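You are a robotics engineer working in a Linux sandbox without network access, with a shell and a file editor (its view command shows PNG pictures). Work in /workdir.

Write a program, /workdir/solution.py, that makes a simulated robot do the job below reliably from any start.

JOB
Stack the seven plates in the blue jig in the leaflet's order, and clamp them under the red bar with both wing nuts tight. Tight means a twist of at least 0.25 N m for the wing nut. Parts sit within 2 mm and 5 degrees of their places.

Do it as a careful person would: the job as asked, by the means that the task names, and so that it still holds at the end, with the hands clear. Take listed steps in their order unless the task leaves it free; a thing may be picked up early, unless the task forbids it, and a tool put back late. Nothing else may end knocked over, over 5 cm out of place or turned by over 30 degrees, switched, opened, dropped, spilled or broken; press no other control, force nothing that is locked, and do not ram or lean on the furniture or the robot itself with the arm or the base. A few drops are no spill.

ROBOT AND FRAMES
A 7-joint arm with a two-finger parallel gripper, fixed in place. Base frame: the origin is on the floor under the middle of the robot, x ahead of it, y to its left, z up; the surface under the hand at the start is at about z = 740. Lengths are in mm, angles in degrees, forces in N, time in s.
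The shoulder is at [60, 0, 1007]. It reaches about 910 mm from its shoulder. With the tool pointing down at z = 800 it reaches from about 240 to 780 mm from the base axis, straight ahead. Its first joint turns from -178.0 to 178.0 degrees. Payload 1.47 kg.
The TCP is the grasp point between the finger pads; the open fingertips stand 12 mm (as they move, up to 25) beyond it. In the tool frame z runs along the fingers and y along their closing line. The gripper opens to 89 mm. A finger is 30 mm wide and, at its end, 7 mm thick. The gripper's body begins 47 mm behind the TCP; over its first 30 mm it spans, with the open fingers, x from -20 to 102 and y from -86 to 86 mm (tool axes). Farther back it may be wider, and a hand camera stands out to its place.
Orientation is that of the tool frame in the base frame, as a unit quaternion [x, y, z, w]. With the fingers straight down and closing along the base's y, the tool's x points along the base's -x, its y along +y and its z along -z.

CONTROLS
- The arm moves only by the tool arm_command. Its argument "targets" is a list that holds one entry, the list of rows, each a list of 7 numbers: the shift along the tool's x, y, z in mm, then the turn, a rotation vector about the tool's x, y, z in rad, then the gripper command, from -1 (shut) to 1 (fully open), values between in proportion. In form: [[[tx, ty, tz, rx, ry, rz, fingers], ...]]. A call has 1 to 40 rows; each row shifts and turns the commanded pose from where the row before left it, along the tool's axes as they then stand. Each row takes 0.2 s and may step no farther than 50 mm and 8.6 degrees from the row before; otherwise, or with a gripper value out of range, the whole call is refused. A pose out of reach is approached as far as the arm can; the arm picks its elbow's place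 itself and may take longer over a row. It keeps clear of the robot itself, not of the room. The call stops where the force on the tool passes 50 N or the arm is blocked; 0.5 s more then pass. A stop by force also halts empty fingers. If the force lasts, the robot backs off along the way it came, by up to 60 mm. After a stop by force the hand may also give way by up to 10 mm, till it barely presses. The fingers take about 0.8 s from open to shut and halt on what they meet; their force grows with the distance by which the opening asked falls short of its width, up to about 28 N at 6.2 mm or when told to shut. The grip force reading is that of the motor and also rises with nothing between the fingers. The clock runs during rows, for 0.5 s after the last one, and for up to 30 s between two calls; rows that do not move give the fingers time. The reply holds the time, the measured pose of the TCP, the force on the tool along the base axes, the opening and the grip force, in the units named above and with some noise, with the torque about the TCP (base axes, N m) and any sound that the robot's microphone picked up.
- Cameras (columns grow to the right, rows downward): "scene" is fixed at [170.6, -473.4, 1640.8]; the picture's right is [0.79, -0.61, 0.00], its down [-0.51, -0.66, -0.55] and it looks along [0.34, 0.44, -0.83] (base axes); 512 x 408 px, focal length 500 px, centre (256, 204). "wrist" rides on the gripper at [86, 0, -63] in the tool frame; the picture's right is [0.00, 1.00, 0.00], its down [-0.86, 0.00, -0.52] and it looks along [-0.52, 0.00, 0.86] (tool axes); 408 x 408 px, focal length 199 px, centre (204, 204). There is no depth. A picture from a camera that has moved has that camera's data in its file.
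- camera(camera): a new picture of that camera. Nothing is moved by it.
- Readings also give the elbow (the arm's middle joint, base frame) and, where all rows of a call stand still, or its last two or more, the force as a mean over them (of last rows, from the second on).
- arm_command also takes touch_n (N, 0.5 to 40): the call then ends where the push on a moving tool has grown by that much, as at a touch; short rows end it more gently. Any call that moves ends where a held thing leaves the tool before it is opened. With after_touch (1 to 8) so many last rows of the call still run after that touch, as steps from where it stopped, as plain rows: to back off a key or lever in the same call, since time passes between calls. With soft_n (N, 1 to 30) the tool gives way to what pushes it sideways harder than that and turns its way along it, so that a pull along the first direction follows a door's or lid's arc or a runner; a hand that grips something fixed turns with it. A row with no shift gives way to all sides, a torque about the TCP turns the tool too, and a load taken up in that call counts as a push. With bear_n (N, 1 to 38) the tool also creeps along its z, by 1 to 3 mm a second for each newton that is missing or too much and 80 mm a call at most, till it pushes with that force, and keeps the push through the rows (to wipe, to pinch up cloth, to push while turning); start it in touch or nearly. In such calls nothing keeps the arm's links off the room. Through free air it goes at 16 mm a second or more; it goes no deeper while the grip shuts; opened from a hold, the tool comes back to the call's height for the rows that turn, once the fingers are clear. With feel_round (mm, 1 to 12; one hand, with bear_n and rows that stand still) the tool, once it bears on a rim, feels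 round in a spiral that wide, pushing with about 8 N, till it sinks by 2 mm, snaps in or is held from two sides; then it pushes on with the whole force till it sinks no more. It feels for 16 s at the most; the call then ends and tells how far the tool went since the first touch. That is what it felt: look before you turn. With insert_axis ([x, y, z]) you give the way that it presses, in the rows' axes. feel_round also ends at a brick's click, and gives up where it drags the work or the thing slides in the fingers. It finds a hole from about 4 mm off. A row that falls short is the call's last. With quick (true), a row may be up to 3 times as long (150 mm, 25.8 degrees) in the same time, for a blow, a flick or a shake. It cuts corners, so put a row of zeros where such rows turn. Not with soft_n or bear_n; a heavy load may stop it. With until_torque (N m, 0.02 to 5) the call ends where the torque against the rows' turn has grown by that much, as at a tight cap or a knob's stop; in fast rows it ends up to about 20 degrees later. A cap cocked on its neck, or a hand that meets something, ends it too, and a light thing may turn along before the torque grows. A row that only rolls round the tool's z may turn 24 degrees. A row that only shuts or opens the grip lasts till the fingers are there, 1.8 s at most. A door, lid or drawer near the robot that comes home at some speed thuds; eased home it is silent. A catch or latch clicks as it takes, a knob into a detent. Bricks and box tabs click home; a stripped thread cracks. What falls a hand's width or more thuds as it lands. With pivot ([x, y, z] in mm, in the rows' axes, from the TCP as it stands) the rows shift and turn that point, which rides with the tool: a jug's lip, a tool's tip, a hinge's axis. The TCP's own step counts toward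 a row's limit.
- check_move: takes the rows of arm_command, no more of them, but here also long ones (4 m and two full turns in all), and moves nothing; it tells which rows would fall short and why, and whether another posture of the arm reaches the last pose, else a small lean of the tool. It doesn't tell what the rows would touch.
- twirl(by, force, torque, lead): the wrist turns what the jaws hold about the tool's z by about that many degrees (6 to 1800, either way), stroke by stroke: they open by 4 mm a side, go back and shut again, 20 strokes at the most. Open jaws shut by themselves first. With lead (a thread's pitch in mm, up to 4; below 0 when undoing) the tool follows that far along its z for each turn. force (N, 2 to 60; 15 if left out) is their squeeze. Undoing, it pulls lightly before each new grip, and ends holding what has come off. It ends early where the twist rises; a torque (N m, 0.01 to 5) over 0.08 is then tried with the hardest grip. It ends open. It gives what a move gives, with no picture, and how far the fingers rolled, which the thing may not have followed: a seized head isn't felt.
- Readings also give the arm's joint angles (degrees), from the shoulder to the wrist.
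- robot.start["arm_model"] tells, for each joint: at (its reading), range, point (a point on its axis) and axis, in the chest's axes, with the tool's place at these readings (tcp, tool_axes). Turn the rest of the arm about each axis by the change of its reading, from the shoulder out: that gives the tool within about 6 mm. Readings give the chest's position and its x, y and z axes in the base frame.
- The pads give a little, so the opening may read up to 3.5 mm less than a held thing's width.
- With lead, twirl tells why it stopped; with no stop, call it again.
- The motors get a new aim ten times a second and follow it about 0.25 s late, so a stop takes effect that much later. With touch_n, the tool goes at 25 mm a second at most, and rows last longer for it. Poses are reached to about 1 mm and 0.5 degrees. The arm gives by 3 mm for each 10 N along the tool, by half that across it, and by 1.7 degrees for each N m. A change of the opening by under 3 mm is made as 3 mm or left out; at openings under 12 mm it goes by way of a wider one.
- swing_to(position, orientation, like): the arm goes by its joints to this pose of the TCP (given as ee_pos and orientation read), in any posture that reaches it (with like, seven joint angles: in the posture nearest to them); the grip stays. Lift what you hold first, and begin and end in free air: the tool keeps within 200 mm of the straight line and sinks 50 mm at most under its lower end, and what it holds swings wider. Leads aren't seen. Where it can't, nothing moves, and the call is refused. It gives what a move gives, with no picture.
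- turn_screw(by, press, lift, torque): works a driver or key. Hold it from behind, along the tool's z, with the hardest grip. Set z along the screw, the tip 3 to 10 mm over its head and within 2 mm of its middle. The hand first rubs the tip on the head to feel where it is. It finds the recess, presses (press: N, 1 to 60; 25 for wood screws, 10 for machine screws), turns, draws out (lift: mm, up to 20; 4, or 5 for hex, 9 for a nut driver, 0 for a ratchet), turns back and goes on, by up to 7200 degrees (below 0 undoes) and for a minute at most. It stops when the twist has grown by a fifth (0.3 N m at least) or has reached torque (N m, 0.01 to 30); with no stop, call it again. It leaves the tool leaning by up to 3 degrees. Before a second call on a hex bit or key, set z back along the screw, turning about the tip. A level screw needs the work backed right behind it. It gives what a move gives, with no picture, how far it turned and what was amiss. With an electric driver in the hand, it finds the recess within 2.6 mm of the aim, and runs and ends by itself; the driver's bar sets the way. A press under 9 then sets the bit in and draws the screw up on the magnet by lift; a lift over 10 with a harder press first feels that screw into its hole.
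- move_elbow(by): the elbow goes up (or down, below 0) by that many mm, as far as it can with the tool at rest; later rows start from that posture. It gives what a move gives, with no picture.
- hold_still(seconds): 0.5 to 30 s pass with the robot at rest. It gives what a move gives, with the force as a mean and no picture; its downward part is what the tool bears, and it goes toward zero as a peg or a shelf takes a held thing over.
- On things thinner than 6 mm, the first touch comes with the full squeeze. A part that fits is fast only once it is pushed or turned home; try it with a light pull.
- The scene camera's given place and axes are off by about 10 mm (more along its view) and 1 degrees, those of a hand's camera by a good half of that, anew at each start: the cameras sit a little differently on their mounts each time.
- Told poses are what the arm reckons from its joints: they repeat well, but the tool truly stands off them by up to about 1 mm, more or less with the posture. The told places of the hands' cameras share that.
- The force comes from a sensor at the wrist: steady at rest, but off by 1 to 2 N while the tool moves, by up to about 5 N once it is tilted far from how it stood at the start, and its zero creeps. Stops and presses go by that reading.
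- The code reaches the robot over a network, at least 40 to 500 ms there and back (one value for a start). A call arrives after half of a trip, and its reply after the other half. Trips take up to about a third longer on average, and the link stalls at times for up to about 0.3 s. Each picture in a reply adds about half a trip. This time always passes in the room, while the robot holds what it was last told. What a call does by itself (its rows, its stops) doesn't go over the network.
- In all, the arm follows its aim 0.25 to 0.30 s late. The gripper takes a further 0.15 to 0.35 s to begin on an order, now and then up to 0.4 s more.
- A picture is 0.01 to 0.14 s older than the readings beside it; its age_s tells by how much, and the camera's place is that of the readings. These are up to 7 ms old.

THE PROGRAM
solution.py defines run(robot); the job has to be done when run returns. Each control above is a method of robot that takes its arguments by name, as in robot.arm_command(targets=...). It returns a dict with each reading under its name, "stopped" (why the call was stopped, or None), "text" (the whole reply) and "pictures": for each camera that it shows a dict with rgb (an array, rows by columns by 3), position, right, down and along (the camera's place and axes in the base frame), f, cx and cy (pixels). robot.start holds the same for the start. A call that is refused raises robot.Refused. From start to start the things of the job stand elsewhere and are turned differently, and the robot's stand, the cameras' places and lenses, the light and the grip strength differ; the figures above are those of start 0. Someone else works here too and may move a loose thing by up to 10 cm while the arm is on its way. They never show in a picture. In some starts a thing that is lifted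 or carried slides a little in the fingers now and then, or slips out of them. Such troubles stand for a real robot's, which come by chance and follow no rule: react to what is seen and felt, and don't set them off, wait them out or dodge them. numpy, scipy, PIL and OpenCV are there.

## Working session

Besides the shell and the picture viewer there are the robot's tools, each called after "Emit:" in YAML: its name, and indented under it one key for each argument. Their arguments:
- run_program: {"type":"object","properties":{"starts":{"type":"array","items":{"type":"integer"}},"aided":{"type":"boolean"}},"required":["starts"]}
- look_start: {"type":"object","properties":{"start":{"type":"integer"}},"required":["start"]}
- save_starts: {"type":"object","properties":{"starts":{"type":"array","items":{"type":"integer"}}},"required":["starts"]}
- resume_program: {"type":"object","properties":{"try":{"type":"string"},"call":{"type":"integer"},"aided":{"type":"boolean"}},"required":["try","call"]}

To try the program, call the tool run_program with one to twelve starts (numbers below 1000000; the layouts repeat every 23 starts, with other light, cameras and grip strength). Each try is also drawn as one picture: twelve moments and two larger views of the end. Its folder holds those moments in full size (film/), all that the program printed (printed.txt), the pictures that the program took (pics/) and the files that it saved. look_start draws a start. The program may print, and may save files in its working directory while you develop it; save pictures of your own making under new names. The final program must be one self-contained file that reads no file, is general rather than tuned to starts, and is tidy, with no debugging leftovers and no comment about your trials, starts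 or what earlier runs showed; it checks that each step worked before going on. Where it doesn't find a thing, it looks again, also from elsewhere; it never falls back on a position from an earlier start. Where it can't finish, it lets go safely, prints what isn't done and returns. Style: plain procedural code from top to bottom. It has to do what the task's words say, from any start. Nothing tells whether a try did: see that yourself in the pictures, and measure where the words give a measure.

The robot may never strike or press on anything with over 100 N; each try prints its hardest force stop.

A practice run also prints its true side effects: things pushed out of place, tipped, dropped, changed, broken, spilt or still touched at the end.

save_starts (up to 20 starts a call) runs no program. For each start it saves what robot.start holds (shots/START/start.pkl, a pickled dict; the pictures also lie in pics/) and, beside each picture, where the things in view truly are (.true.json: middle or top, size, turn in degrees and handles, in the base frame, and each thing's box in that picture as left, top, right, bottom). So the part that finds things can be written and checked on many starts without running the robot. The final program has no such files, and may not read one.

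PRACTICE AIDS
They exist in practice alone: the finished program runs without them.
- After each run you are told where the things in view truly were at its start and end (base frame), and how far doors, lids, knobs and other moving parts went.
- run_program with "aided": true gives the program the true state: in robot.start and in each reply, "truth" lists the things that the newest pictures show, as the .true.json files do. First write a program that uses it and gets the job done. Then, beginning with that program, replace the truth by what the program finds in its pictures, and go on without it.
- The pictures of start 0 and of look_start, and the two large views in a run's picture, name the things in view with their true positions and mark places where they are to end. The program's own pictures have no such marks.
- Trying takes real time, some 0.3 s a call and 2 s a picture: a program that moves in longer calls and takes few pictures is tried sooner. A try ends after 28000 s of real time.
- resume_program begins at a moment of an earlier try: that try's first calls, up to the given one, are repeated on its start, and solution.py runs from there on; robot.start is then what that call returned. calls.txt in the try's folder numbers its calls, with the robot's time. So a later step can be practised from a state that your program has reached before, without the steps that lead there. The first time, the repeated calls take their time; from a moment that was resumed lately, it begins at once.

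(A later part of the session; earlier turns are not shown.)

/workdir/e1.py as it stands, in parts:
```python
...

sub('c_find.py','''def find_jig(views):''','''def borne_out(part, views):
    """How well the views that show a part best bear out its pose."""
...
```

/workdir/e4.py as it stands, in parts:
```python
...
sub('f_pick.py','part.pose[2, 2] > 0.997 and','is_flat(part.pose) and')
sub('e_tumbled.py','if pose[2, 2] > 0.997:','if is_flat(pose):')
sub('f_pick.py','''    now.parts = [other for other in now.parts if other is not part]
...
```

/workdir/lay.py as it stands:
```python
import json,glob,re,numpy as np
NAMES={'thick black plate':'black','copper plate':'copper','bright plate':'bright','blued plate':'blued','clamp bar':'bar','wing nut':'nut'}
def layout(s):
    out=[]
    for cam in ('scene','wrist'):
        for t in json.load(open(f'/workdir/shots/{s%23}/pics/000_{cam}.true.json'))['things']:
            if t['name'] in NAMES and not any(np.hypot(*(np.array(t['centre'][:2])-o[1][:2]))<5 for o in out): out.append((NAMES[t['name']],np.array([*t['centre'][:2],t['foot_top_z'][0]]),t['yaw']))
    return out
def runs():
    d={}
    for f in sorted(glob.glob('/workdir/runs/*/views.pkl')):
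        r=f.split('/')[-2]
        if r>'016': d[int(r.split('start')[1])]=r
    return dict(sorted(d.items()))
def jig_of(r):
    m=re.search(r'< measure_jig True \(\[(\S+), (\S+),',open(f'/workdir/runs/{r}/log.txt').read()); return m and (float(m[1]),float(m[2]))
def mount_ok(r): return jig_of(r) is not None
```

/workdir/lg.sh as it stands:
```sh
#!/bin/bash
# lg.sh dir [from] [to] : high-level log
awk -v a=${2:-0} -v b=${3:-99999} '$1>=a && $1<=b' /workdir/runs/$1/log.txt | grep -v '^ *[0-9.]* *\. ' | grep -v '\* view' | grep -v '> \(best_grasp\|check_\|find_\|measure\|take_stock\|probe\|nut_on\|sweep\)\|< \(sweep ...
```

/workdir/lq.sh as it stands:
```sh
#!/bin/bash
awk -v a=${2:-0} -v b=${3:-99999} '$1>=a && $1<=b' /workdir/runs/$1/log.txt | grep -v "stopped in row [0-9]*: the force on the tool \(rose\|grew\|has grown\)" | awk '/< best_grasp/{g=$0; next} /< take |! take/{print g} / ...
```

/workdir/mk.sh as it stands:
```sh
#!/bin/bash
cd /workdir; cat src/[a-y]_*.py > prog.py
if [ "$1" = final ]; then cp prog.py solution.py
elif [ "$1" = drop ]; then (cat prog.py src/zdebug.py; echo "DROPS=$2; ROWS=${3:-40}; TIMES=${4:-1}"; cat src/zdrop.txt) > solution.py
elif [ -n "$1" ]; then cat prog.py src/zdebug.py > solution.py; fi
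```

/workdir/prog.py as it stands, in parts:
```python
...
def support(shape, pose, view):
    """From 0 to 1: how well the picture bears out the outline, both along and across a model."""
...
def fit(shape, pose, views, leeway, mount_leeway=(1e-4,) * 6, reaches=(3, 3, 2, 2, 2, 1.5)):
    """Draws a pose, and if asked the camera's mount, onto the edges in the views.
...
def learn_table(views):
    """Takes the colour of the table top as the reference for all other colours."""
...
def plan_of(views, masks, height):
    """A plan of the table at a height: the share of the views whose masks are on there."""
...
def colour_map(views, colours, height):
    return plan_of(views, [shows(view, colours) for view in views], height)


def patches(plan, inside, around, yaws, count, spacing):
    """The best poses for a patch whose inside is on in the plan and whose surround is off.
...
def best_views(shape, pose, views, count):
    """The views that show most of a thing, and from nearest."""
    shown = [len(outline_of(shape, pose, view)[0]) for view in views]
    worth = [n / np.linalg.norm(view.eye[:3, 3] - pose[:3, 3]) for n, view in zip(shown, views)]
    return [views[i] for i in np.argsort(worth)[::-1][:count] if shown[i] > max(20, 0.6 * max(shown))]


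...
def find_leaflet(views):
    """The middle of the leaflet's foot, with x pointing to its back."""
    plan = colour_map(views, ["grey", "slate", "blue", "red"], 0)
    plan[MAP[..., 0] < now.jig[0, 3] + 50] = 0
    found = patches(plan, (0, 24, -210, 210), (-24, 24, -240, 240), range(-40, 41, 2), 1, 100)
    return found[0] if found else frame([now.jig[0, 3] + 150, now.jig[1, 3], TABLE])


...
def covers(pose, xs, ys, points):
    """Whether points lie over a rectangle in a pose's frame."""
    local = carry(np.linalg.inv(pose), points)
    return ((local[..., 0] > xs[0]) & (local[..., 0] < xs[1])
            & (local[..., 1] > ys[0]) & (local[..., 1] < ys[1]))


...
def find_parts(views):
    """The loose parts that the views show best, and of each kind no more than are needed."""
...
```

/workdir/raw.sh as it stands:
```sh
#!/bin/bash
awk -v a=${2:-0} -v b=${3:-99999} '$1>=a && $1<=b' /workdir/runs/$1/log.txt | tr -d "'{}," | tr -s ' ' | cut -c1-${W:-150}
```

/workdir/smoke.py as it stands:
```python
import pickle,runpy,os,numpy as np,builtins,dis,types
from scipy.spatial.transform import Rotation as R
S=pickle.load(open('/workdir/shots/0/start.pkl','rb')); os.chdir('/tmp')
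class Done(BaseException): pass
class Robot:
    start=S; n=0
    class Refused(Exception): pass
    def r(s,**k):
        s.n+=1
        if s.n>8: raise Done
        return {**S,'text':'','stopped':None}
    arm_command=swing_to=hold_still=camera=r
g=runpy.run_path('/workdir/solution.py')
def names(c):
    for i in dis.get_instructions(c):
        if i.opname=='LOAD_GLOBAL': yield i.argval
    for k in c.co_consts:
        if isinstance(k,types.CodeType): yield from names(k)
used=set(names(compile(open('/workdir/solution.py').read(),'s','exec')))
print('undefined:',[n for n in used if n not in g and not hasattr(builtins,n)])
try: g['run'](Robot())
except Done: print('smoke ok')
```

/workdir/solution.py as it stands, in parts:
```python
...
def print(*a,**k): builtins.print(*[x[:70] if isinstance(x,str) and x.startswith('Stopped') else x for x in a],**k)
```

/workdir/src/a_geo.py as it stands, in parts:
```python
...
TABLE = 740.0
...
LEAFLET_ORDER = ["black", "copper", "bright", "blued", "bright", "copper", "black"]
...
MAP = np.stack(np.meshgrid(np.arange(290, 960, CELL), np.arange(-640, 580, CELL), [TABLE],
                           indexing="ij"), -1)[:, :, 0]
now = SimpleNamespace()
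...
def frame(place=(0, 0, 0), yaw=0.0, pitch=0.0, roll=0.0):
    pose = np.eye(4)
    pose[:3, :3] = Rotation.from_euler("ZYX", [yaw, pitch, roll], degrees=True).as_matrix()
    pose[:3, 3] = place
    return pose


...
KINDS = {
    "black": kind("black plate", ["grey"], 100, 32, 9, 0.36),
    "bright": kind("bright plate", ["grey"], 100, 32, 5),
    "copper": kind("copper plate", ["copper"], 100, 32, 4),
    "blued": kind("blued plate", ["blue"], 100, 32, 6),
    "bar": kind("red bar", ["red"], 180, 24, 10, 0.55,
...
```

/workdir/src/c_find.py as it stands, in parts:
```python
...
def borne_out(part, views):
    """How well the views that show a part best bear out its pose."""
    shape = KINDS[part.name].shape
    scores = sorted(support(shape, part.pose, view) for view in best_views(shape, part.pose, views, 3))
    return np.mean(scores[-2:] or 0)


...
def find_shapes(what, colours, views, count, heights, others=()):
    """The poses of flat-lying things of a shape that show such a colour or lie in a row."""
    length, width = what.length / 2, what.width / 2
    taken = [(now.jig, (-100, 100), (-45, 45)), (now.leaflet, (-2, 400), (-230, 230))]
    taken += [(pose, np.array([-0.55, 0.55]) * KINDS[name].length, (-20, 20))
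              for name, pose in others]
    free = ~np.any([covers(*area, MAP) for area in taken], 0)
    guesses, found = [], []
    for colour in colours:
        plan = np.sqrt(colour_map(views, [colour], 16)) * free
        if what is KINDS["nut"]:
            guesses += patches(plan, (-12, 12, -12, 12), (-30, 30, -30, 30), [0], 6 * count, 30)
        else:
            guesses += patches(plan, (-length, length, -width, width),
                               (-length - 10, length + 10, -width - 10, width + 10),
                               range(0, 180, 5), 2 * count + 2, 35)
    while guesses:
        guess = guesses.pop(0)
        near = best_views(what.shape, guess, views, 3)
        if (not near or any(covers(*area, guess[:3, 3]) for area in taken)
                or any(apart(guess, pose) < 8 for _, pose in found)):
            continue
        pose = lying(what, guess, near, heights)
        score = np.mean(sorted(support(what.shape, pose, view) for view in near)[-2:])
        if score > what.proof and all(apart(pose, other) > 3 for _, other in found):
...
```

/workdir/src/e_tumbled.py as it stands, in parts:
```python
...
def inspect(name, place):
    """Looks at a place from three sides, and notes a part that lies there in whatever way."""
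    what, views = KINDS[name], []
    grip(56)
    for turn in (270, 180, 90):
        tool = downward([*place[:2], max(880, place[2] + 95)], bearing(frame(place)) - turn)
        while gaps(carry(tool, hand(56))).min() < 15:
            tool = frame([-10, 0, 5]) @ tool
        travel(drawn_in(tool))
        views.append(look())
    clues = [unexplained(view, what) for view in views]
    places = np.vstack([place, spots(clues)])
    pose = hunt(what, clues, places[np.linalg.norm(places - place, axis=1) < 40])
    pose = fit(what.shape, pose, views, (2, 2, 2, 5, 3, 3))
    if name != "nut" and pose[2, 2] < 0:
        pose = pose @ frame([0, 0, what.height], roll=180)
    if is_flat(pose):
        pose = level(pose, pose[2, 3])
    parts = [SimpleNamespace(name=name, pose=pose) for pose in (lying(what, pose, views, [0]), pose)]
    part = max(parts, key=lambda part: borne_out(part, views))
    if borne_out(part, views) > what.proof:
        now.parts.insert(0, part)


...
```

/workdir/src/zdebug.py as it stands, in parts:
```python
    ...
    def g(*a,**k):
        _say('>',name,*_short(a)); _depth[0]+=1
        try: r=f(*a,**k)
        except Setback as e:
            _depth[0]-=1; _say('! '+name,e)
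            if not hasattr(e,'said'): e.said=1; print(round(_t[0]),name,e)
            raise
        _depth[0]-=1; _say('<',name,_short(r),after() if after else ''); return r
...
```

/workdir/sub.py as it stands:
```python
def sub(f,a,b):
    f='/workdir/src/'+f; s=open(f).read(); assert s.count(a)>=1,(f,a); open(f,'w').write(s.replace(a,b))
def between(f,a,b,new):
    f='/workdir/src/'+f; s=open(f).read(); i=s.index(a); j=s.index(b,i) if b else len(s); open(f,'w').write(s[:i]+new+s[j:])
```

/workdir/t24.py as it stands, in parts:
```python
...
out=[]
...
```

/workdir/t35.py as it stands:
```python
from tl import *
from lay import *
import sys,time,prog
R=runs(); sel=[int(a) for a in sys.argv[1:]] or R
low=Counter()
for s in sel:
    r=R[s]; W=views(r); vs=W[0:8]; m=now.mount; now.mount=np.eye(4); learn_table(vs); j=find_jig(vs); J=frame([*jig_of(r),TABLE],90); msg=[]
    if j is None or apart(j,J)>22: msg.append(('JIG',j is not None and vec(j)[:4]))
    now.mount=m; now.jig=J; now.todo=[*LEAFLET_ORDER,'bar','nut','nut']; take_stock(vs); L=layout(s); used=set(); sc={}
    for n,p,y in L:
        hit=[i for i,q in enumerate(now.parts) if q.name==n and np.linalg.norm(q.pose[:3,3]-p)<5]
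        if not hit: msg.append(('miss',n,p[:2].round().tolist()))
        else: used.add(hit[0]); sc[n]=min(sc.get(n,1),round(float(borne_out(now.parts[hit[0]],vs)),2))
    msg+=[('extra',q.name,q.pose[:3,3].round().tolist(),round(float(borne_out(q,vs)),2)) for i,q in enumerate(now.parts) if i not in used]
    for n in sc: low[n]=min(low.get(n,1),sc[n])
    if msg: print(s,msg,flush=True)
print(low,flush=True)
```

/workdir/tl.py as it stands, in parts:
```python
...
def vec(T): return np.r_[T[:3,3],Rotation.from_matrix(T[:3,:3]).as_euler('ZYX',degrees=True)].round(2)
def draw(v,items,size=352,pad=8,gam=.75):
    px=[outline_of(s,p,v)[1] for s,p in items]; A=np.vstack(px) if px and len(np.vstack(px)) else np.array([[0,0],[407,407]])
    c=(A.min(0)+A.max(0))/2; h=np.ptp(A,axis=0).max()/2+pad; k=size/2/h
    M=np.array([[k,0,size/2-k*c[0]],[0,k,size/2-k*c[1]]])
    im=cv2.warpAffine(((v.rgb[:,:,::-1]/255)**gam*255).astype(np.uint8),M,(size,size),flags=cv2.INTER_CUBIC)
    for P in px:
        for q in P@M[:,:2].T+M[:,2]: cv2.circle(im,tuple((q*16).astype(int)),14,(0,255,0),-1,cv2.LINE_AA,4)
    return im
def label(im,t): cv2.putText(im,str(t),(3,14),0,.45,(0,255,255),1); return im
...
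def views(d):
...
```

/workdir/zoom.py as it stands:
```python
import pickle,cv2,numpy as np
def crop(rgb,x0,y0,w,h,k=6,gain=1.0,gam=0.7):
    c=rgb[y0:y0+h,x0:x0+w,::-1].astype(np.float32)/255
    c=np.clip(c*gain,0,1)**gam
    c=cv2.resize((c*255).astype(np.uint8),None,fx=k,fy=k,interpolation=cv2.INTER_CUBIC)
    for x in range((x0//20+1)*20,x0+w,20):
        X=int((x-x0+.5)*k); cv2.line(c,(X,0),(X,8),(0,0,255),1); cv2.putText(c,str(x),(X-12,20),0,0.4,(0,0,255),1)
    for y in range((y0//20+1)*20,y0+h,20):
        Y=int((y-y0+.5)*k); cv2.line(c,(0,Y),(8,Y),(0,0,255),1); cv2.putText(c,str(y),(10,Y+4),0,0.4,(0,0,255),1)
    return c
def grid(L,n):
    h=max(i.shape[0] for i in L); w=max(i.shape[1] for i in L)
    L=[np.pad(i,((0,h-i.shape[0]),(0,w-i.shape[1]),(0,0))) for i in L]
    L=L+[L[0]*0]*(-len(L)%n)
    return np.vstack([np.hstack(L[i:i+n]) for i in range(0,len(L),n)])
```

```bash
cd /workdir && cat v/t35.txt; pgrep -af t35.py; grep -n "def find_plates\|def find_parts\|ROW_PITCH" prog.py
```

```text
74 [('miss', 'nut', [721.0, -44.0])]
Counter({'blued': 0.79, 'copper': 0.76, 'bright': 0.76, 'bar': 0.76, 'black': 0.53, 'nut': 0.36})

real	12m20.651s
user	12m21.328s
sys	0m2.384s
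20:ROW_PITCH = 60.0
494:                guesses += [pose @ frame([0, side * ROW_PITCH, 0]) for side in (1, -1)]
504:def find_plates(views, others):
527:def find_parts(views):
```

```bash
cd /workdir && export OMP_NUM_THREADS=1 OPENBLAS_NUM_THREADS=1 && cat > t32.py <<'EOF'
from tl import *
from lay import *
R=runs(); ims=[]
for s,xy in ((74,(721,-44)),):
    W=views(R[s]); vs=W[0:8]; learn_table(vs); now.jig=frame([*jig_of(R[s]),TABLE],90); now.leaflet=find_leaflet(vs); now.todo=[*LEAFLET_ORDER,'bar','nut','nut']
    name,p,yaw=min(layout(s),key=lambda e:np.hypot(*(e[1][:2]-xy))); what=KINDS[name]; pose=frame(p,yaw); print(s,name,p,vec(now.jig),vec(now.leaflet))
    bv=best_views(what.shape,pose,vs,8)
    for v in bv:
        q=fit(what.shape,pose,[v],(3,3,.1,.1,.1,5)); print(' ',round(support(what.shape,q,v),2))
    ims+=[label(draw(v,[(what.shape,pose)],250,25),s) for v in bv[:4]]
    plan=np.sqrt(colour_map(vs,['grey'],16))
    taken = covers(now.jig, (-100, 100), (-45, 45), MAP)| covers(now.leaflet, (-2, 400), (-230, 230), MAP)
    print([ (*g[:2,3].round().tolist(),) for g in patches(plan*~taken,(-12, 12, -12, 12), (-30, 30, -30, 30), [0], 12, 30)])
    print([(p.name,vec(p.pose)[:3].round().tolist()) for p in find_parts(vs) if p.name=='nut'])
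    vs=vs+W[18:28]; print([(p.name,vec(p.pose)[:3].round().tolist()) for p in find_parts(vs) if p.name=='nut'])
cv2.imwrite('v/a.png',grid(ims,4))
EOF
python3 t32.py; W=100 ./lg.sh 017_start74 0 200 | grep -a take_stock
```

```text
74 nut [721. -44. 740.] [604.7 -90.1 740.   90.    0.    0. ] [836. -20. 740.   2.   0.   0.]
  0.54
  0.5
  0.48
  0.46
[(640.0, 22.0), (586.0, -308.0), (660.0, -312.0), (592.0, 264.0), (706.0, -368.0), (750.0, -476.0), (486.0, 96.0), (590.0, -246.0), (348.0, 14.0), (516.0, 276.0), (558.0, 86.0), (780.0, -158.0)]
[('nut', [642.0, 27.0, 740.0])]
[('nut', [642.0, 27.0, 740.0])]
 52.9 < take_stock False ([836.0, -20.0, 740.0, 2.0, 0.0], [(blued, [618.8, -369.0, 754.2, -3.6, 0.0
 95.1 < take_stock False ([836.0, -20.0, 740.0, 2.0, 0.0], [(blued, [618.9, -369.0, 754.1, -3.6, 0.0
 132.8 < take_stock False ([836.0, -22.0, 740.0, 2.0, 0.0], [(blued, [619.2, -368.8, 754.0, -3.6, 0.
```

View /workdir/v/a.png

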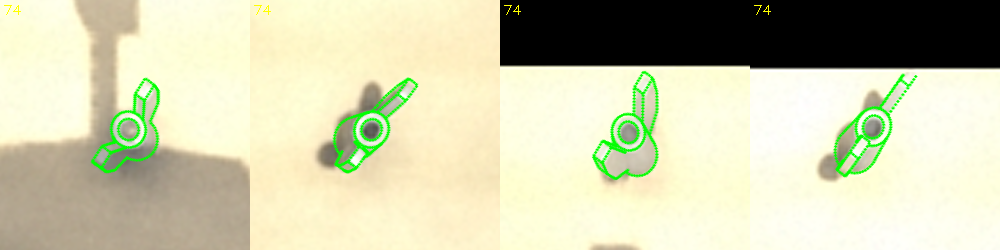

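```bash
cd /workdir && export OMP_NUM_THREADS=1 OPENBLAS_NUM_THREADS=1 && cat > t36.py <<'EOF'
from tl import *
from lay import *
R=runs(); out=[]
for s in R:
    W=views(R[s]); vs=W[0:8]; learn_table(vs); now.jig=frame([*jig_of(R[s]),TABLE],90); now.leaflet=find_leaflet(vs)
    L=layout(s); taken=covers(now.jig, (-100, 100), (-45, 45), MAP)| covers(now.leaflet, (-2, 400), (-230, 230), MAP)
    for n,p,y in L:
        if n!='nut': taken|=covers(frame(p,y),np.array([-.55,.55])*KINDS[n].length,(-20,20),MAP)
    e=plan_of(vs,[(v.grain**2).sum(2) for v in vs],10)
    row=[]
    for plan in (np.sqrt(colour_map(vs,['grey'],16)),e,np.sqrt(e)):
        G=patches(plan*~taken,(-12, 12, -12, 12), (-30, 30, -30, 30), [0], 12, 30)
        row.append([next((i for i,g in enumerate(G) if np.abs(g[:2,3]-p[:2]).max()<10),99) for n,p,y in L if n=='nut'])
    out.append(row)
    if max(map(max,row))>5: print(s,row,flush=True)
EOF
time python3 t36.py
```

```text
0 [[0, 2], [0, 6], [99, 99]]
1 [[1, 0], [1, 2], [99, 99]]
2 [[1, 0], [0, 1], [99, 99]]
3 [[0, 1], [1, 0], [99, 99]]
4 [[1, 0], [0, 1], [99, 99]]
5 [[1, 0], [1, 0], [99, 8]]
6 [[1, 0], [1, 0], [99, 11]]
7 [[0, 1], [0, 1], [99, 99]]
8 [[1, 0], [6, 1], [99, 99]]
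9 [[1, 0], [2, 0], [99, 99]]
10 [[3, 2], [1, 0], [99, 99]]
11 [[0, 1], [1, 0], [99, 99]]
12 [[1, 0], [0, 1], [99, 11]]
13 [[1, 0], [3, 0], [99, 99]]
14 [[1, 0], [8, 1], [99, 99]]
15 [[2, 0], [0, 1], [99, 99]]
16 [[1, 0], [0, 1], [5, 99]]
17 [[0, 1], [1, 0], [99, 8]]
18 [[0, 1], [2, 0], [99, 99]]
19 [[1, 4], [7, 0], [99, 0]]
20 [[1, 0], [2, 0], [99, 8]]
21 [[1, 0], [2, 1], [99, 99]]
22 [[0, 1], [0, 4], [99, 99]]
31 [[1, 0], [2, 0], [99, 99]]
32 [[1, 0], [1, 0], [99, 99]]
33 [[1, 2], [1, 0], [99, 99]]
34 [[0, 1], [1, 0], [99, 99]]
35 [[0, 1], [1, 0], [99, 99]]
36 [[0, 1], [0, 2], [99, 99]]
37 [[0, 1], [99, 99], [99, 99]]
38 [[1, 0], [0, 1], [0, 99]]
39 [[1, 0], [0, 2], [99, 99]]
40 [[0, 1], [0, 1], [99, 10]]
48 [[2, 1], [99, 2], [99, 99]]
49 [[0, 1], [0, 1], [99, 99]]
50 [[1, 0], [0, 2], [5, 99]]
51 [[1, 0], [0, 1], [99, 99]]
52 [[1, 0], [1, 0], [99, 7]]
53 [[0, 1], [4, 2], [99, 99]]
54 [[1, 0], [5, 6], [99, 99]]
55 [[1, 0], [1, 0], [99, 99]]
56 [[2, 1], [5, 99], [99, 99]]
57 [[0, 1], [99, 0], [99, 9]]
58 [[1, 0], [1, 0], [99, 11]]
59 [[1, 0], [6, 99], [99, 99]]
60 [[0, 1], [3, 0], [99, 99]]
61 [[1, 0], [3, 1], [99, 99]]
69 [[0, 1], [1, 99], [99, 99]]
70 [[1, 0], [0, 1], [5, 99]]
71 [[2, 0], [0, 1], [99, 99]]
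72 [[0, 1], [0, 1], [8, 99]]
73 [[0, 1], [1, 0], [99, 9]]
74 [[99, 0], [4, 3], [99, 99]]
75 [[1, 0], [1, 0], [99, 99]]
76 [[0, 1], [1, 0], [99, 99]]
77 [[1, 0], [99, 2], [99, 99]]
78 [[1, 0], [2, 5], [99, 99]]
real	1m14.590s
user	1m13.274s
sys	0m2.080s
```

```bash
cd /workdir && export OMP_NUM_THREADS=1 OPENBLAS_NUM_THREADS=1 && python3 - <<'EOF'
from sub import *
between('c_find.py','    guesses, found = [], []','    while guesses:','''    plans = [np.sqrt(colour_map(views, [colour], 16)) for colour in colours]
    inside = np.array([-length, length, -width, width])
    patch = inside, inside + [-10, 10, -10, 10], range(0, 180, 5), 2 * count + 2, 35
    if what is KINDS["nut"]:
        plans.append(plan_of(views, [(view.grain ** 2).sum(2) for view in views], 10))
        patch = (-12, 12, -12, 12), (-30, 30, -30, 30), [0], 4 * count, 30
    guesses, found = [guess for plan in plans for guess in patches(plan * free, *patch)], []
''')
EOF
./mk.sh; cat > t36.py <<'EOF'
from tl import *
from lay import *
R=runs(); out=[]
for s in R:
    W=views(R[s]); vs=W[0:8]; learn_table(vs); now.jig=frame([*jig_of(R[s]),TABLE],90); now.leaflet=find_leaflet(vs)
    L=layout(s); P=find_shapes(KINDS['nut'],['grey'],vs,2,[0],[(n,frame(p,y)) for n,p,y in L if n!='nut'])
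    t,f=[],[]
    for q in P:
        sc=round(float(borne_out(SimpleNamespace(name='nut',pose=q),vs)),2)
        if any(n=='nut' and np.linalg.norm(p-q[:3,3])<6 for n,p,y in L): t.append(sc)
        else: f.append((sc,q[:2,3].round().tolist()))
    if f or len(t)!=2 or min(t)<.42: print(s,t,f,flush=True)
EOF
time python3 t36.py
```

```text
8 [0.53, 0.52] [(0.33, [682.0, -321.0]), (0.3, [693.0, 259.0])]
9 [0.5, 0.49] [(0.33, [386.0, 176.0])]
11 [0.57, 0.5] [(0.12, [739.0, -124.0])]
12 [0.53, 0.53] [(0.32, [505.0, -385.0])]
13 [0.58, 0.51] [(0.3, [593.0, -339.0])]
37 [0.4, 0.36] []
real	3m4.268s
user	3m3.547s
sys	0m1.456s
```

```bash
cd /workdir && for d in runs/019_* runs/021_* runs/024_*; do grep -a "> inspect\|< inspect\|< take \|! take" $d/log.txt | sed 's/np.float64//g' | awk -v d=${d#runs/} '/> inspect/{n=$4} /< inspect/{gsub(/[(),]|\[|\]/,""); if(n!="nut" && $5>0.3){p=d" "n" "$5" z"$8" tilt"$10}} /take/{if(p){print p,($2=="<"?"ok":"FAIL " $5" "$6" "$7" "$8); p=""}}'; done | sort -k3,3n | awk '$3<0.68' | cut -c1-90
```

```text
024_start40 black 0.42 z755.5 tilt78.4 FAIL black plate is not
024_start40 black 0.45 z777.2 tilt80.8 FAIL fingers missed the black
019_start0 black 0.55 z754.6 tilt0.0 ok
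019_start7 black 0.64 z749.1 tilt10.4 ok
```

```bash
cd /workdir && python3 - <<'EOF'
from sub import *
sub('e_tumbled.py','''    if borne_out(part, views) > what.proof:
        now.parts.insert''','''    if borne_out(part, views) > max(what.proof, 0.35 if name == "nut" else 0.48):
        now.parts.insert''')
EOF
./mk.sh dev && python3 smoke.py && awk 'length>100{print FILENAME":"FNR": "length}' src/[a-y]*.py
```

```text
undefined: []
smoke ok
src/b_edge.py:83: 103
src/c_find.py:70: 102
src/c_find.py:76: 103
src/d_move.py:86: 101
src/e_tumbled.py:13: 101
src/e_tumbled.py:95: 101
src/f_pick.py:19: 102
src/f_pick.py:159: 101
```

Emit:
run_program:
  starts: [36,40,41,42,43,44,45,46,47,62,63,64]

```text
start 36: the program ran to its end; ended at 766 s after 507 calls; force stops 0; side effects: none; picture: runs/025_start36/film.png
truly, at the start (base frame, mm): thick black plate middle [591.0, 226.0, 758.0], turned 27.0 degrees; copper plate middle [575.0, -244.0, 756.0], turned -7.0 degrees; bright plate middle [537.0, 333.0, 756.0], turned 27.0 degrees; blued plate middle [560.0, -363.0, 757.0], turned -7.0 degrees; bright plate middle [618.0, 172.0, 756.0], turned 27.0 degrees; copper plate middle [564.0, 279.0, 756.0], turned 27.0 degrees; thick black plate middle [568.0, -304.0, 758.0], turned -7.0 degrees; clamp bar middle [553.0, -423.0, 759.0], turned -7.0 degrees; wing nut middle [645.0, 97.0, 750.0], turned -7.0 degrees; wing nut middle [508.0, -90.0, 750.0], turned 89.0 degrees
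truly, at the end (base frame, mm): thick black plate middle [605.0, -39.0, 768.0], turned 90.0 degrees; blued plate middle [605.0, -40.0, 784.0], turned 90.0 degrees; bright plate middle [605.0, -40.0, 779.0], turned 90.0 degrees; thick black plate middle [605.0, -39.0, 800.0], turned 90.0 degrees; clamp bar middle [605.0, -40.0, 810.0], turned 90.0 degrees; wing nut middle [605.0, -116.0, 825.0], turned -65.0 degrees; wing nut middle [605.0, 36.0, 825.0], turned 173.0 degrees; leaflet middle [877.0, -58.0, 873.0], turned -107.0 degrees; plate rest middle [564.0, -334.0, 747.0], turned -97.0 degrees; plate rest middle [577.0, 253.0, 747.0], turned -63.0 degrees
end 766 real 943

start 40: the program ran to its end; ended at 765 s after 451 calls; force stops 0; side effects: none; picture: runs/025_start40/film.png
truly, at the start (base frame, mm): thick black plate middle [663.0, 183.0, 758.0], turned 34.0 degrees; copper plate middle [632.0, -290.0, 756.0], turned -10.0 degrees; bright plate middle [596.0, 282.0, 756.0], turned 34.0 degrees; blued plate middle [611.0, -408.0, 757.0], turned -10.0 degrees; bright plate middle [696.0, 133.0, 756.0], turned 34.0 degrees; copper plate middle [630.0, 232.0, 756.0], turned 34.0 degrees; thick black plate middle [622.0, -349.0, 758.0], turned -10.0 degrees; clamp bar middle [600.0, -467.0, 759.0], turned -10.0 degrees; wing nut middle [608.0, -30.0, 750.0], turned 28.0 degrees; wing nut middle [807.0, -75.0, 750.0], turned -143.0 degrees; plate rest middle [646.0, 208.0, 747.0], turned -56.0 degrees
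truly, at the end (base frame, mm): thick black plate middle [705.0, -89.0, 801.0], turned 90.0 degrees; copper plate middle [705.0, -89.0, 775.0], turned 90.0 degrees; bright plate middle [705.0, -90.0, 790.0], turned 90.0 degrees; blued plate middle [705.0, -90.0, 785.0], turned 90.0 degrees; bright plate middle [705.0, -90.0, 779.0], turned 90.0 degrees; copper plate middle [705.0, -89.0, 795.0], turned 90.0 degrees; thick black plate middle [705.0, -89.0, 768.0], turned 90.0 degrees; clamp bar middle [705.0, -90.0, 811.0], turned 90.0 degrees; wing nut middle [705.0, -166.0, 826.0], turned -75.0 degrees; wing nut middle [705.0, -14.0, 826.0], turned -175.0 degrees; leaflet middle [952.0, 24.0, 873.0], turned -87.0 degrees; plate rest middle [646.0, 208.0, 747.0], turned -56.0 degrees; plate rest middle [616.0, -379.0, 747.0], turned -100.0 degrees
end 765 real 871

start 41: the program ran to its end; ended at 851 s after 481 calls; force stops 0; side effects: none; picture: runs/025_start41/film.png
truly, at the start (base frame, mm): thick black plate middle [704.0, 123.0, 758.0], turned 29.0 degrees; copper plate middle [580.0, -302.0, 756.0], turned 33.0 degrees; bright plate middle [646.0, 228.0, 756.0], turned 29.0 degrees; blued plate middle [645.0, -403.0, 757.0], turned 33.0 degrees; bright plate middle [732.0, 70.0, 756.0], turned 29.0 degrees; copper plate middle [675.0, 175.0, 756.0], turned 29.0 degrees; thick black plate middle [613.0, -353.0, 758.0], turned 33.0 degrees; clamp bar middle [677.0, -454.0, 759.0], turned 33.0 degrees; wing nut middle [444.0, -87.0, 750.0], turned 35.0 degrees; wing nut middle [469.0, -150.0, 750.0], turned 157.0 degrees
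truly, at the end (base frame, mm): thick black plate middle [605.0, -139.0, 801.0], turned 90.0 degrees; copper plate middle [605.0, -139.0, 775.0], turned 90.0 degrees; bright plate middle [605.0, -140.0, 790.0], turned 90.0 degrees; blued plate middle [605.0, -139.0, 785.0], turned 90.0 degrees; bright plate middle [605.0, -140.0, 779.0], turned 90.0 degrees; copper plate middle [605.0, -140.0, 795.0], turned 90.0 degrees; thick black plate middle [605.0, -139.0, 768.0], turned 90.0 degrees; clamp bar middle [605.0, -139.0, 811.0], turned 90.0 degrees; wing nut middle [605.0, -216.0, 826.0], turned -32.0 degrees; wing nut middle [605.0, -64.0, 826.0], turned 170.0 degrees; plate rest middle [689.0, 149.0, 747.0], turned -61.0 degrees; leaflet middle [920.0, -142.0, 873.0], turned -92.0 degrees; plate rest middle [629.0, -378.0, 747.0], turned -58.0 degrees
378 take the wing nut is not where it was
end 850 real 939

start 42: the program ran to its end; ended at 932 s after 483 calls; force stops 0; side effects: none; picture: runs/025_start42/film.png
truly, at the start (base frame, mm): thick black plate middle [534.0, 171.0, 758.0], turned -30.0 degrees; copper plate middle [522.0, -195.0, 756.0], turned 19.0 degrees; bright plate middle [595.0, 275.0, 756.0], turned -30.0 degrees; blued plate middle [562.0, -308.0, 757.0], turned 19.0 degrees; bright plate middle [504.0, 120.0, 756.0], turned -30.0 degrees; copper plate middle [564.0, 223.0, 756.0], turned -30.0 degrees; thick black plate middle [542.0, -251.0, 758.0], turned 19.0 degrees; clamp bar middle [582.0, -364.0, 759.0], turned 19.0 degrees; wing nut middle [678.0, -77.0, 750.0], turned -42.0 degrees; wing nut middle [562.0, -479.0, 750.0], turned 111.0 degrees; plate rest middle [549.0, 197.0, 747.0], turned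 -120.0 degrees
truly, at the end (base frame, mm): thick black plate middle [605.0, -40.0, 801.0], turned 90.0 degrees; bright plate middle [605.0, -40.0, 790.0], turned 90.0 degrees; blued plate middle [605.0, -39.0, 785.0], turned 90.0 degrees; bright plate middle [605.0, -40.0, 779.0], turned 90.0 degrees; copper plate middle [605.0, -40.0, 795.0], turned 90.0 degrees; thick black plate middle [605.0, -39.0, 768.0], turned 90.0 degrees; clamp bar middle [605.0, -40.0, 811.0], turned 90.0 degrees; wing nut middle [605.0, 36.0, 826.0], turned 132.0 degrees; wing nut middle [605.0, -116.0, 826.0], turned -13.0 degrees; plate rest middle [552.0, -279.0, 747.0], turned -71.0 degrees; leaflet middle [842.0, -31.0, 873.0], turned -83.0 degrees; plate rest middle [549.0, 197.0, 747.0], turned -120.0 degrees
423 set_aside a move was cut short
end 931 real 989

start 43: the program ran to its end; ended at 811 s after 519 calls; force stops 0; side effects: none; picture: runs/025_start43/film.png
truly, at the start (base frame, mm): thick black plate middle [554.0, 88.0, 758.0], turned 33.0 degrees; copper plate middle [605.0, -281.0, 756.0], turned 12.0 degrees; bright plate middle [488.0, 188.0, 756.0], turned 33.0 degrees; blued plate middle [631.0, -398.0, 757.0], turned 12.0 degrees; bright plate middle [587.0, 37.0, 756.0], turned 33.0 degrees; copper plate middle [521.0, 138.0, 756.0], turned 33.0 degrees; thick black plate middle [618.0, -339.0, 758.0], turned 12.0 degrees; clamp bar middle [643.0, -457.0, 759.0], turned 12.0 degrees; wing nut middle [767.0, -157.0, 750.0], turned 29.0 degrees; wing nut middle [730.0, -270.0, 750.0], turned 158.0 degrees; plate rest middle [538.0, 113.0, 747.0], turned -57.0 degrees; plate rest middle [624.0, -369.0, 747.0], turned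 -78.0 degrees
truly, at the end (base frame, mm): thick black plate middle [655.0, -89.0, 768.0], turned 90.0 degrees; bright plate middle [655.0, -90.0, 789.0], turned 90.0 degrees; blued plate middle [655.0, -90.0, 784.0], turned 90.0 degrees; bright plate middle [655.0, -90.0, 779.0], turned 90.0 degrees; copper plate middle [655.0, -90.0, 794.0], turned 90.0 degrees; thick black plate middle [655.0, -90.0, 800.0], turned 90.0 degrees; clamp bar middle [655.0, -89.0, 810.0], turned 90.0 degrees; wing nut middle [655.0, -14.0, 825.0], turned 124.0 degrees; wing nut middle [655.0, -166.0, 825.0], turned -12.0 degrees; plate rest middle [624.0, -369.0, 747.0], turned -78.0 degrees; leaflet middle [937.0, -191.0, 873.0], turned -82.0 degrees; plate rest middle [537.0, 113.0, 747.0], turned -57.0 degrees
end 811 real 954

start 44: the program ran to its end; ended at 1059 s after 573 calls; force stops 0; side effects: none; picture: runs/025_start44/film.png
truly, at the start (base frame, mm): thick black plate middle [584.0, 131.0, 758.0], turned -8.0 degrees; copper plate middle [601.0, -329.0, 756.0], turned 9.0 degrees; bright plate middle [600.0, 250.0, 756.0], turned -8.0 degrees; blued plate middle [620.0, -447.0, 757.0], turned 9.0 degrees; bright plate middle [576.0, 72.0, 756.0], turned -8.0 degrees; copper plate middle [592.0, 191.0, 756.0], turned -8.0 degrees; thick black plate middle [610.0, -388.0, 758.0], turned 9.0 degrees; clamp bar middle [629.0, -507.0, 759.0], turned 9.0 degrees; wing nut middle [467.0, -24.0, 750.0], turned 29.0 degrees; wing nut middle [487.0, -140.0, 750.0], turned 12.0 degrees; plate rest middle [588.0, 161.0, 747.0], turned -98.0 degrees
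truly, at the end (base frame, mm): thick black plate middle [605.0, -140.0, 801.0], turned 90.0 degrees; copper plate middle [605.0, -140.0, 775.0], turned 90.0 degrees; bright plate middle [605.0, -140.0, 790.0], turned 90.0 degrees; blued plate middle [605.0, -140.0, 785.0], turned 90.0 degrees; bright plate middle [605.0, -140.0, 779.0], turned 90.0 degrees; copper plate middle [605.0, -140.0, 795.0], turned 90.0 degrees; thick black plate middle [605.0, -140.0, 768.0], turned 90.0 degrees; clamp bar middle [606.0, -140.0, 811.0], turned 90.0 degrees; wing nut middle [605.0, -216.0, 826.0], turned -34.0 degrees; wing nut middle [605.0, -64.0, 826.0], turned -5.0 degrees; leaflet middle [842.0, -201.0, 873.0], turned -91.0 degrees; plate rest middle [588.0, 161.0, 747.0], turned -98.0 degrees; plate rest middle [615.0, -418.0, 747.0], turned -81.0 degrees
231 lower_in a move was cut short
520 take the wing nut is not where it was
599 take a move was cut short
end 1059 real 1123

start 45: the program ran to its end; ended at 772 s after 442 calls; force stops 0; side effects: none; picture: runs/025_start45/film.png
truly, at the start (base frame, mm): thick black plate middle [633.0, 235.0, 758.0], turned 27.0 degrees; copper plate middle [733.0, -70.0, 756.0], turned 3.0 degrees; bright plate middle [579.0, 342.0, 756.0], turned 27.0 degrees; blued plate middle [738.0, -190.0, 757.0], turned 3.0 degrees; bright plate middle [660.0, 181.0, 756.0], turned 27.0 degrees; copper plate middle [606.0, 288.0, 756.0], turned 27.0 degrees; thick black plate middle [735.0, -130.0, 758.0], turned 3.0 degrees; clamp bar middle [741.0, -250.0, 759.0], turned 3.0 degrees; wing nut middle [475.0, 154.0, 750.0], turned 62.0 degrees; wing nut middle [441.0, 79.0, 750.0], turned 27.0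 degrees; plate rest middle [620.0, 262.0, 747.0], turned -63.0 degrees
truly, at the end (base frame, mm): thick black plate middle [605.0, 10.0, 801.0], turned 90.0 degrees; copper plate middle [605.0, 11.0, 775.0], turned 90.0 degrees; bright plate middle [605.0, 10.0, 790.0], turned 90.0 degrees; blued plate middle [605.0, 10.0, 785.0], turned 90.0 degrees; bright plate middle [605.0, 10.0, 779.0], turned 90.0 degrees; copper plate middle [605.0, 10.0, 795.0], turned 90.0 degrees; thick black plate middle [605.0, 10.0, 768.0], turned 90.0 degrees; clamp bar middle [605.0, 11.0, 811.0], turned 90.0 degrees; wing nut middle [605.0, -66.0, 826.0], turned -4.0 degrees; wing nut middle [605.0, 86.0, 826.0], turned -8.0 degrees; plate rest middle [737.0, -160.0, 747.0], turned -87.0 degrees; leaflet middle [923.0, 28.0, 873.0], turned -94.0 degrees; plate rest middle [620.0, 262.0, 747.0], turned -63.0 degrees
end 771 real 862

start 46: the program ran to its end; ended at 709 s after 444 calls; force stops 0; side effects: none; picture: runs/025_start46/film.png
truly, at the start (base frame, mm): thick black plate middle [490.0, 120.0, 758.0], turned 4.0 degrees; copper plate middle [507.0, -202.0, 756.0], turned 13.0 degrees; bright plate middle [481.0, 239.0, 756.0], turned 4.0 degrees; blued plate middle [533.0, -319.0, 757.0], turned 13.0 degrees; bright plate middle [494.0, 60.0, 756.0], turned 4.0 degrees; copper plate middle [486.0, 179.0, 756.0], turned 4.0 degrees; thick black plate middle [520.0, -261.0, 758.0], turned 13.0 degrees; clamp bar middle [546.0, -378.0, 759.0], turned 13.0 degrees; wing nut middle [459.0, -39.0, 750.0], turned 155.0 degrees; wing nut middle [461.0, -108.0, 750.0], turned 28.0 degrees; plate rest middle [488.0, 150.0, 747.0], turned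 -86.0 degrees
truly, at the end (base frame, mm): thick black plate middle [605.0, 11.0, 768.0], turned 90.0 degrees; copper plate middle [605.0, 10.0, 795.0], turned 90.0 degrees; bright plate middle [605.0, 11.0, 790.0], turned 90.0 degrees; blued plate middle [605.0, 11.0, 785.0], turned 90.0 degrees; bright plate middle [605.0, 10.0, 779.0], turned 90.0 degrees; copper plate middle [605.0, 10.0, 775.0], turned 90.0 degrees; thick black plate middle [605.0, 11.0, 801.0], turned 90.0 degrees; clamp bar middle [605.0, 9.0, 811.0], turned 90.0 degrees; wing nut middle [605.0, 86.0, 826.0], turned 6.0 degrees; wing nut middle [605.0, -66.0, 826.0], turned -11.0 degrees; leaflet middle [780.0, -2.0, 873.0], turned -87.0 degrees; plate rest middle [488.0, 150.0, 747.0], turned -86.0 degrees; plate rest middle [526.0, -290.0, 747.0], turned -77.0 degrees
end 709 real 840

start 47: the program ran to its end; ended at 942 s after 514 calls; force stops 0; side effects: none; picture: runs/025_start47/film.png
truly, at the start (base frame, mm): thick black plate middle [701.0, 191.0, 758.0], turned -14.0 degrees; copper plate middle [677.0, -256.0, 756.0], turned 10.0 degrees; bright plate middle [729.0, 308.0, 756.0], turned -14.0 degrees; blued plate middle [699.0, -374.0, 757.0], turned 10.0 degrees; bright plate middle [687.0, 133.0, 756.0], turned -14.0 degrees; copper plate middle [715.0, 250.0, 756.0], turned -14.0 degrees; thick black plate middle [688.0, -315.0, 758.0], turned 10.0 degrees; clamp bar middle [710.0, -433.0, 759.0], turned 10.0 degrees; wing nut middle [761.0, -7.0, 750.0], turned -128.0 degrees; wing nut middle [574.0, 28.0, 750.0], turned 139.0 degrees
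truly, at the end (base frame, mm): thick black plate middle [655.0, -39.0, 768.0], turned 90.0 degrees; copper plate middle [655.0, -39.0, 774.0], turned 90.0 degrees; bright plate middle [655.0, -40.0, 790.0], turned 90.0 degrees; blued plate middle [655.0, -40.0, 784.0], turned 90.0 degrees; bright plate middle [655.0, -40.0, 779.0], turned 90.0 degrees; copper plate middle [655.0, -40.0, 794.0], turned 90.0 degrees; thick black plate middle [655.0, -40.0, 800.0], turned 90.0 degrees; clamp bar middle [656.0, -39.0, 810.0], turned 90.0 degrees; wing nut middle [655.0, -116.0, 825.0], turned -65.0 degrees; wing nut middle [655.0, 36.0, 826.0], turned -142.0 degrees; leaflet middle [901.0, -60.0, 873.0], turned -91.0 degrees; plate rest middle [708.0, 221.0, 747.0], turned -104.0 degrees; plate rest middle [693.0, -344.0, 747.0], turned -80.0 degrees
407 take the wing nut is not where it was
end 942 real 1036

start 62: the program ran to its end; ended at 758 s after 428 calls; force stops 0; side effects: none; picture: runs/025_start62/film.png
truly, at the start (base frame, mm): thick black plate middle [502.0, 79.0, 758.0], turned -28.0 degrees; copper plate middle [679.0, -285.0, 756.0], turned 16.0 degrees; bright plate middle [558.0, 185.0, 756.0], turned -28.0 degrees; blued plate middle [712.0, -401.0, 757.0], turned 16.0 degrees; bright plate middle [474.0, 26.0, 756.0], turned -28.0 degrees; copper plate middle [530.0, 132.0, 756.0], turned -28.0 degrees; thick black plate middle [696.0, -343.0, 758.0], turned 16.0 degrees; clamp bar middle [728.0, -459.0, 759.0], turned 16.0 degrees; wing nut middle [425.0, -322.0, 750.0], turned -160.0 degrees; wing nut middle [465.0, -134.0, 750.0], turned 180.0 degrees; plate rest middle [704.0, -372.0, 747.0], turned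 -74.0 degrees; plate rest middle [516.0, 105.0, 747.0], turned -118.0 degrees
truly, at the end (base frame, mm): thick black plate middle [605.0, -140.0, 801.0], turned 90.0 degrees; clamp bar middle [606.0, -141.0, 811.0], turned 90.0 degrees; wing nut middle [605.0, -216.0, 826.0], turned 151.0 degrees; wing nut middle [605.0, -64.0, 826.0], turned 170.0 degrees; plate rest middle [704.0, -372.0, 747.0], turned -74.0 degrees; leaflet middle [893.0, -71.0, 873.0], turned -92.0 degrees; plate rest middle [516.0, 105.0, 747.0], turned -118.0 degrees
end 758 real 893

start 63: the program ran to its end; ended at 730 s after 459 calls; force stops 0; side effects: none; picture: runs/025_start63/film.png
truly, at the start (base frame, mm): thick black plate middle [663.0, 183.0, 758.0], turned 34.0 degrees; copper plate middle [632.0, -290.0, 756.0], turned -10.0 degrees; bright plate middle [596.0, 282.0, 756.0], turned 34.0 degrees; blued plate middle [611.0, -408.0, 757.0], turned -10.0 degrees; bright plate middle [696.0, 133.0, 756.0], turned 34.0 degrees; copper plate middle [630.0, 232.0, 756.0], turned 34.0 degrees; thick black plate middle [622.0, -349.0, 758.0], turned -10.0 degrees; clamp bar middle [600.0, -467.0, 759.0], turned -10.0 degrees; wing nut middle [608.0, -30.0, 750.0], turned 28.0 degrees; wing nut middle [807.0, -75.0, 750.0], turned -143.0 degrees
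truly, at the end (base frame, mm): thick black plate middle [705.0, -90.0, 801.0], turned 90.0 degrees; clamp bar middle [706.0, -90.0, 811.0], turned 90.0 degrees; wing nut middle [705.0, -166.0, 826.0], turned -67.0 degrees; wing nut middle [705.0, -14.0, 826.0], turned 130.0 degrees; leaflet middle [952.0, 24.0, 873.0], turned -87.0 degrees; plate rest middle [646.0, 208.0, 747.0], turned -56.0 degrees; plate rest middle [616.0, -379.0, 747.0], turned -100.0 degrees
end 730 real 862

start 64: the program ran to its end; ended at 871 s after 509 calls; force stops 0; side effects: none; picture: runs/025_start64/film.png
truly, at the start (base frame, mm): thick black plate middle [704.0, 123.0, 758.0], turned 29.0 degrees; copper plate middle [580.0, -302.0, 756.0], turned 33.0 degrees; blued plate middle [645.0, -403.0, 757.0], turned 33.0 degrees; bright plate middle [732.0, 70.0, 756.0], turned 29.0 degrees; copper plate middle [675.0, 175.0, 756.0], turned 29.0 degrees; thick black plate middle [613.0, -353.0, 758.0], turned 33.0 degrees; clamp bar middle [677.0, -454.0, 759.0], turned 33.0 degrees; wing nut middle [444.0, -87.0, 750.0], turned 35.0 degrees; wing nut middle [469.0, -150.0, 750.0], turned 157.0 degrees; plate rest middle [629.0, -378.0, 747.0], turned -57.0 degrees
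truly, at the end (base frame, mm): thick black plate middle [605.0, -140.0, 801.0], turned 90.0 degrees; copper plate middle [605.0, -140.0, 795.0], turned 90.0 degrees; thick black plate middle [605.0, -139.0, 768.0], turned 90.0 degrees; clamp bar middle [605.0, -140.0, 811.0], turned 90.0 degrees; wing nut middle [605.0, -216.0, 826.0], turned -28.0 degrees; wing nut middle [605.0, -64.0, 826.0], turned -17.0 degrees; plate rest middle [629.0, -378.0, 747.0], turned -57.0 degrees; leaflet middle [920.0, -142.0, 873.0], turned -92.0 degrees; plate rest middle [689.0, 149.0, 747.0], turned -61.0 degrees
407 start_nut a move was cut short
end 871 real 984
```

```bash
cd /workdir; for a in "41 365 450" "47 395 490" "44 505 680"; do set -- $a; echo "== $1"; W=900 ./lg.sh 025_start$1 0 140 | grep -a "< take_stock" | grep -ao "take_stock [A-Za-z]*\|nut, \[[^]]*\]" | tr '\n' ' '; echo; W=130 ./lg.sh 025_start$1 $2 $3 | grep -a "check_place\|< inspect\|< take \|! take" | sed 's/np.float64//g'; done; for a in "42 405 424" "44 222 232" "44 595 600" "64 398 408"; do set -- $a; echo "== $1"; W=170 ./raw.sh 025_start$1 $2 $3 | grep -av "view\|best_grasp" | sed 's/T \[[^]]*\]//; s/mean force.*//' | tail -5 | cut -c1-150; done
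```

```text
== 41
take_stock True nut, [468.6, -149.3, 740.0, 156.9, 0.0] nut, [443.5, -86.7, 739.9, 34.5, 0.0] 
 376.0 < check_place False [0.01]
 377.8 < check_place False [0.02]
 377.8 ! take the wing nut is not where it was
 440.1 < inspect None (0.56, [426.3, -207.7, 740.0, -22.7, 0.0], (1.0))
== 47
take_stock True nut, [574.1, 28.7, 740.0, 138.2, 0.0] nut, [760.8, -6.9, 740.0, 52.0, 0.0] 
 404.7 < check_place False [0.02]
 406.6 < check_place False [0.02]
 406.6 ! take the wing nut is not where it was
 468.7 < inspect None (0.56, [525.6, -29.0, 740.0, -42.2, 0.0], (1.0))
 479.9 < check_place True [0.53]
 489.8 < take None name: nut, pose: [0.2, 0.0, 27.4, -89.9, 0.2]
== 44
take_stock True nut, [486.9, -139.8, 740.0, 11.8, 0.0] nut, [466.7, -23.7, 740.0, 28.9, 0.0] 
 518.5 < check_place False [0.0]
 520.2 < check_place False [0.02]
 520.2 ! take the wing nut is not where it was
 576.1 < inspect None (0.64, [487.6, -212.9, 739.9, -161.5, 0.0], (1.0))
 589.6 < check_place True [0.69]
 599.3 ! take a move was cut short
 661.5 < inspect None (0.62, [490.9, -210.8, 739.9, 19.9, 0.0], (1.0))
 674.3 < check_place True [0.67]
== 42
 421.2 > set_aside
 423.1 . 219 [628.8 -78.2 880.0 163.9 0.1] F [0.6 0.8 -0.2]  o 0.0 j3 -30 j7 -2 stopped in row 4: the held thing left the tool; the commanded pose is 
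 423.1 ! set_aside a move was cut short
 423.1 ! start_nut a move was cut short
 423.1 > free_hand
== 44
 228.8 . 126 [605.4 -141.3 810.8 -89.8 3.1] F [-0.3 -0.1 0.9]  o 31.8 j3 -13 j7 -114 
 230.8 . 127 [605.4 -141.5 871.3 -89.7 3.8] F [0.0 -0.3 -0.2]  o 0.0 j3 -13 j7 -113 stopped in row 8: the held thing left the tool; the commanded pose
 230.8 ! lower_in a move was cut short
 230.8 ! stack a move was cut short
 230.8 > free_hand
== 44
 597.4 . 318 [487.8 -213.1 766.7 108.6 0.1] F [-0.4 0.1 0.5]  o 41.6 j3 -26 j7 32 
 599.3 . 319 [487.9 -213.0 791.4 108.6 0.2] F [-0.2 -0.1 0.1]  o 30.4 j3 -28 j7 34 stopped in row 5: the held thing left the tool; the commanded pose 
 599.3 ! take a move was cut short
 599.3 ! start_nut a move was cut short
 599.3 > free_hand
== 64
 404.8 . 244 [444.6 -86.5 791.4 125.0 0.4] F [-0.3 -0.3 -0.3]  o 41.7 j3 -48 j7 34 
 404.8 < take None name: nut pose: [0.1 0.0 26.4 90.1 0.4]
 406.7 . 245 [477.3 -112.7 879.5 158.5 0.1] F [-0.2 -0.4 -0.1]  o 0.0 j3 -54 j7 7 stopped in row 7: the held thing left the tool; the commanded pose i
 406.7 ! start_nut a move was cut short
 406.7 > free_hand
```

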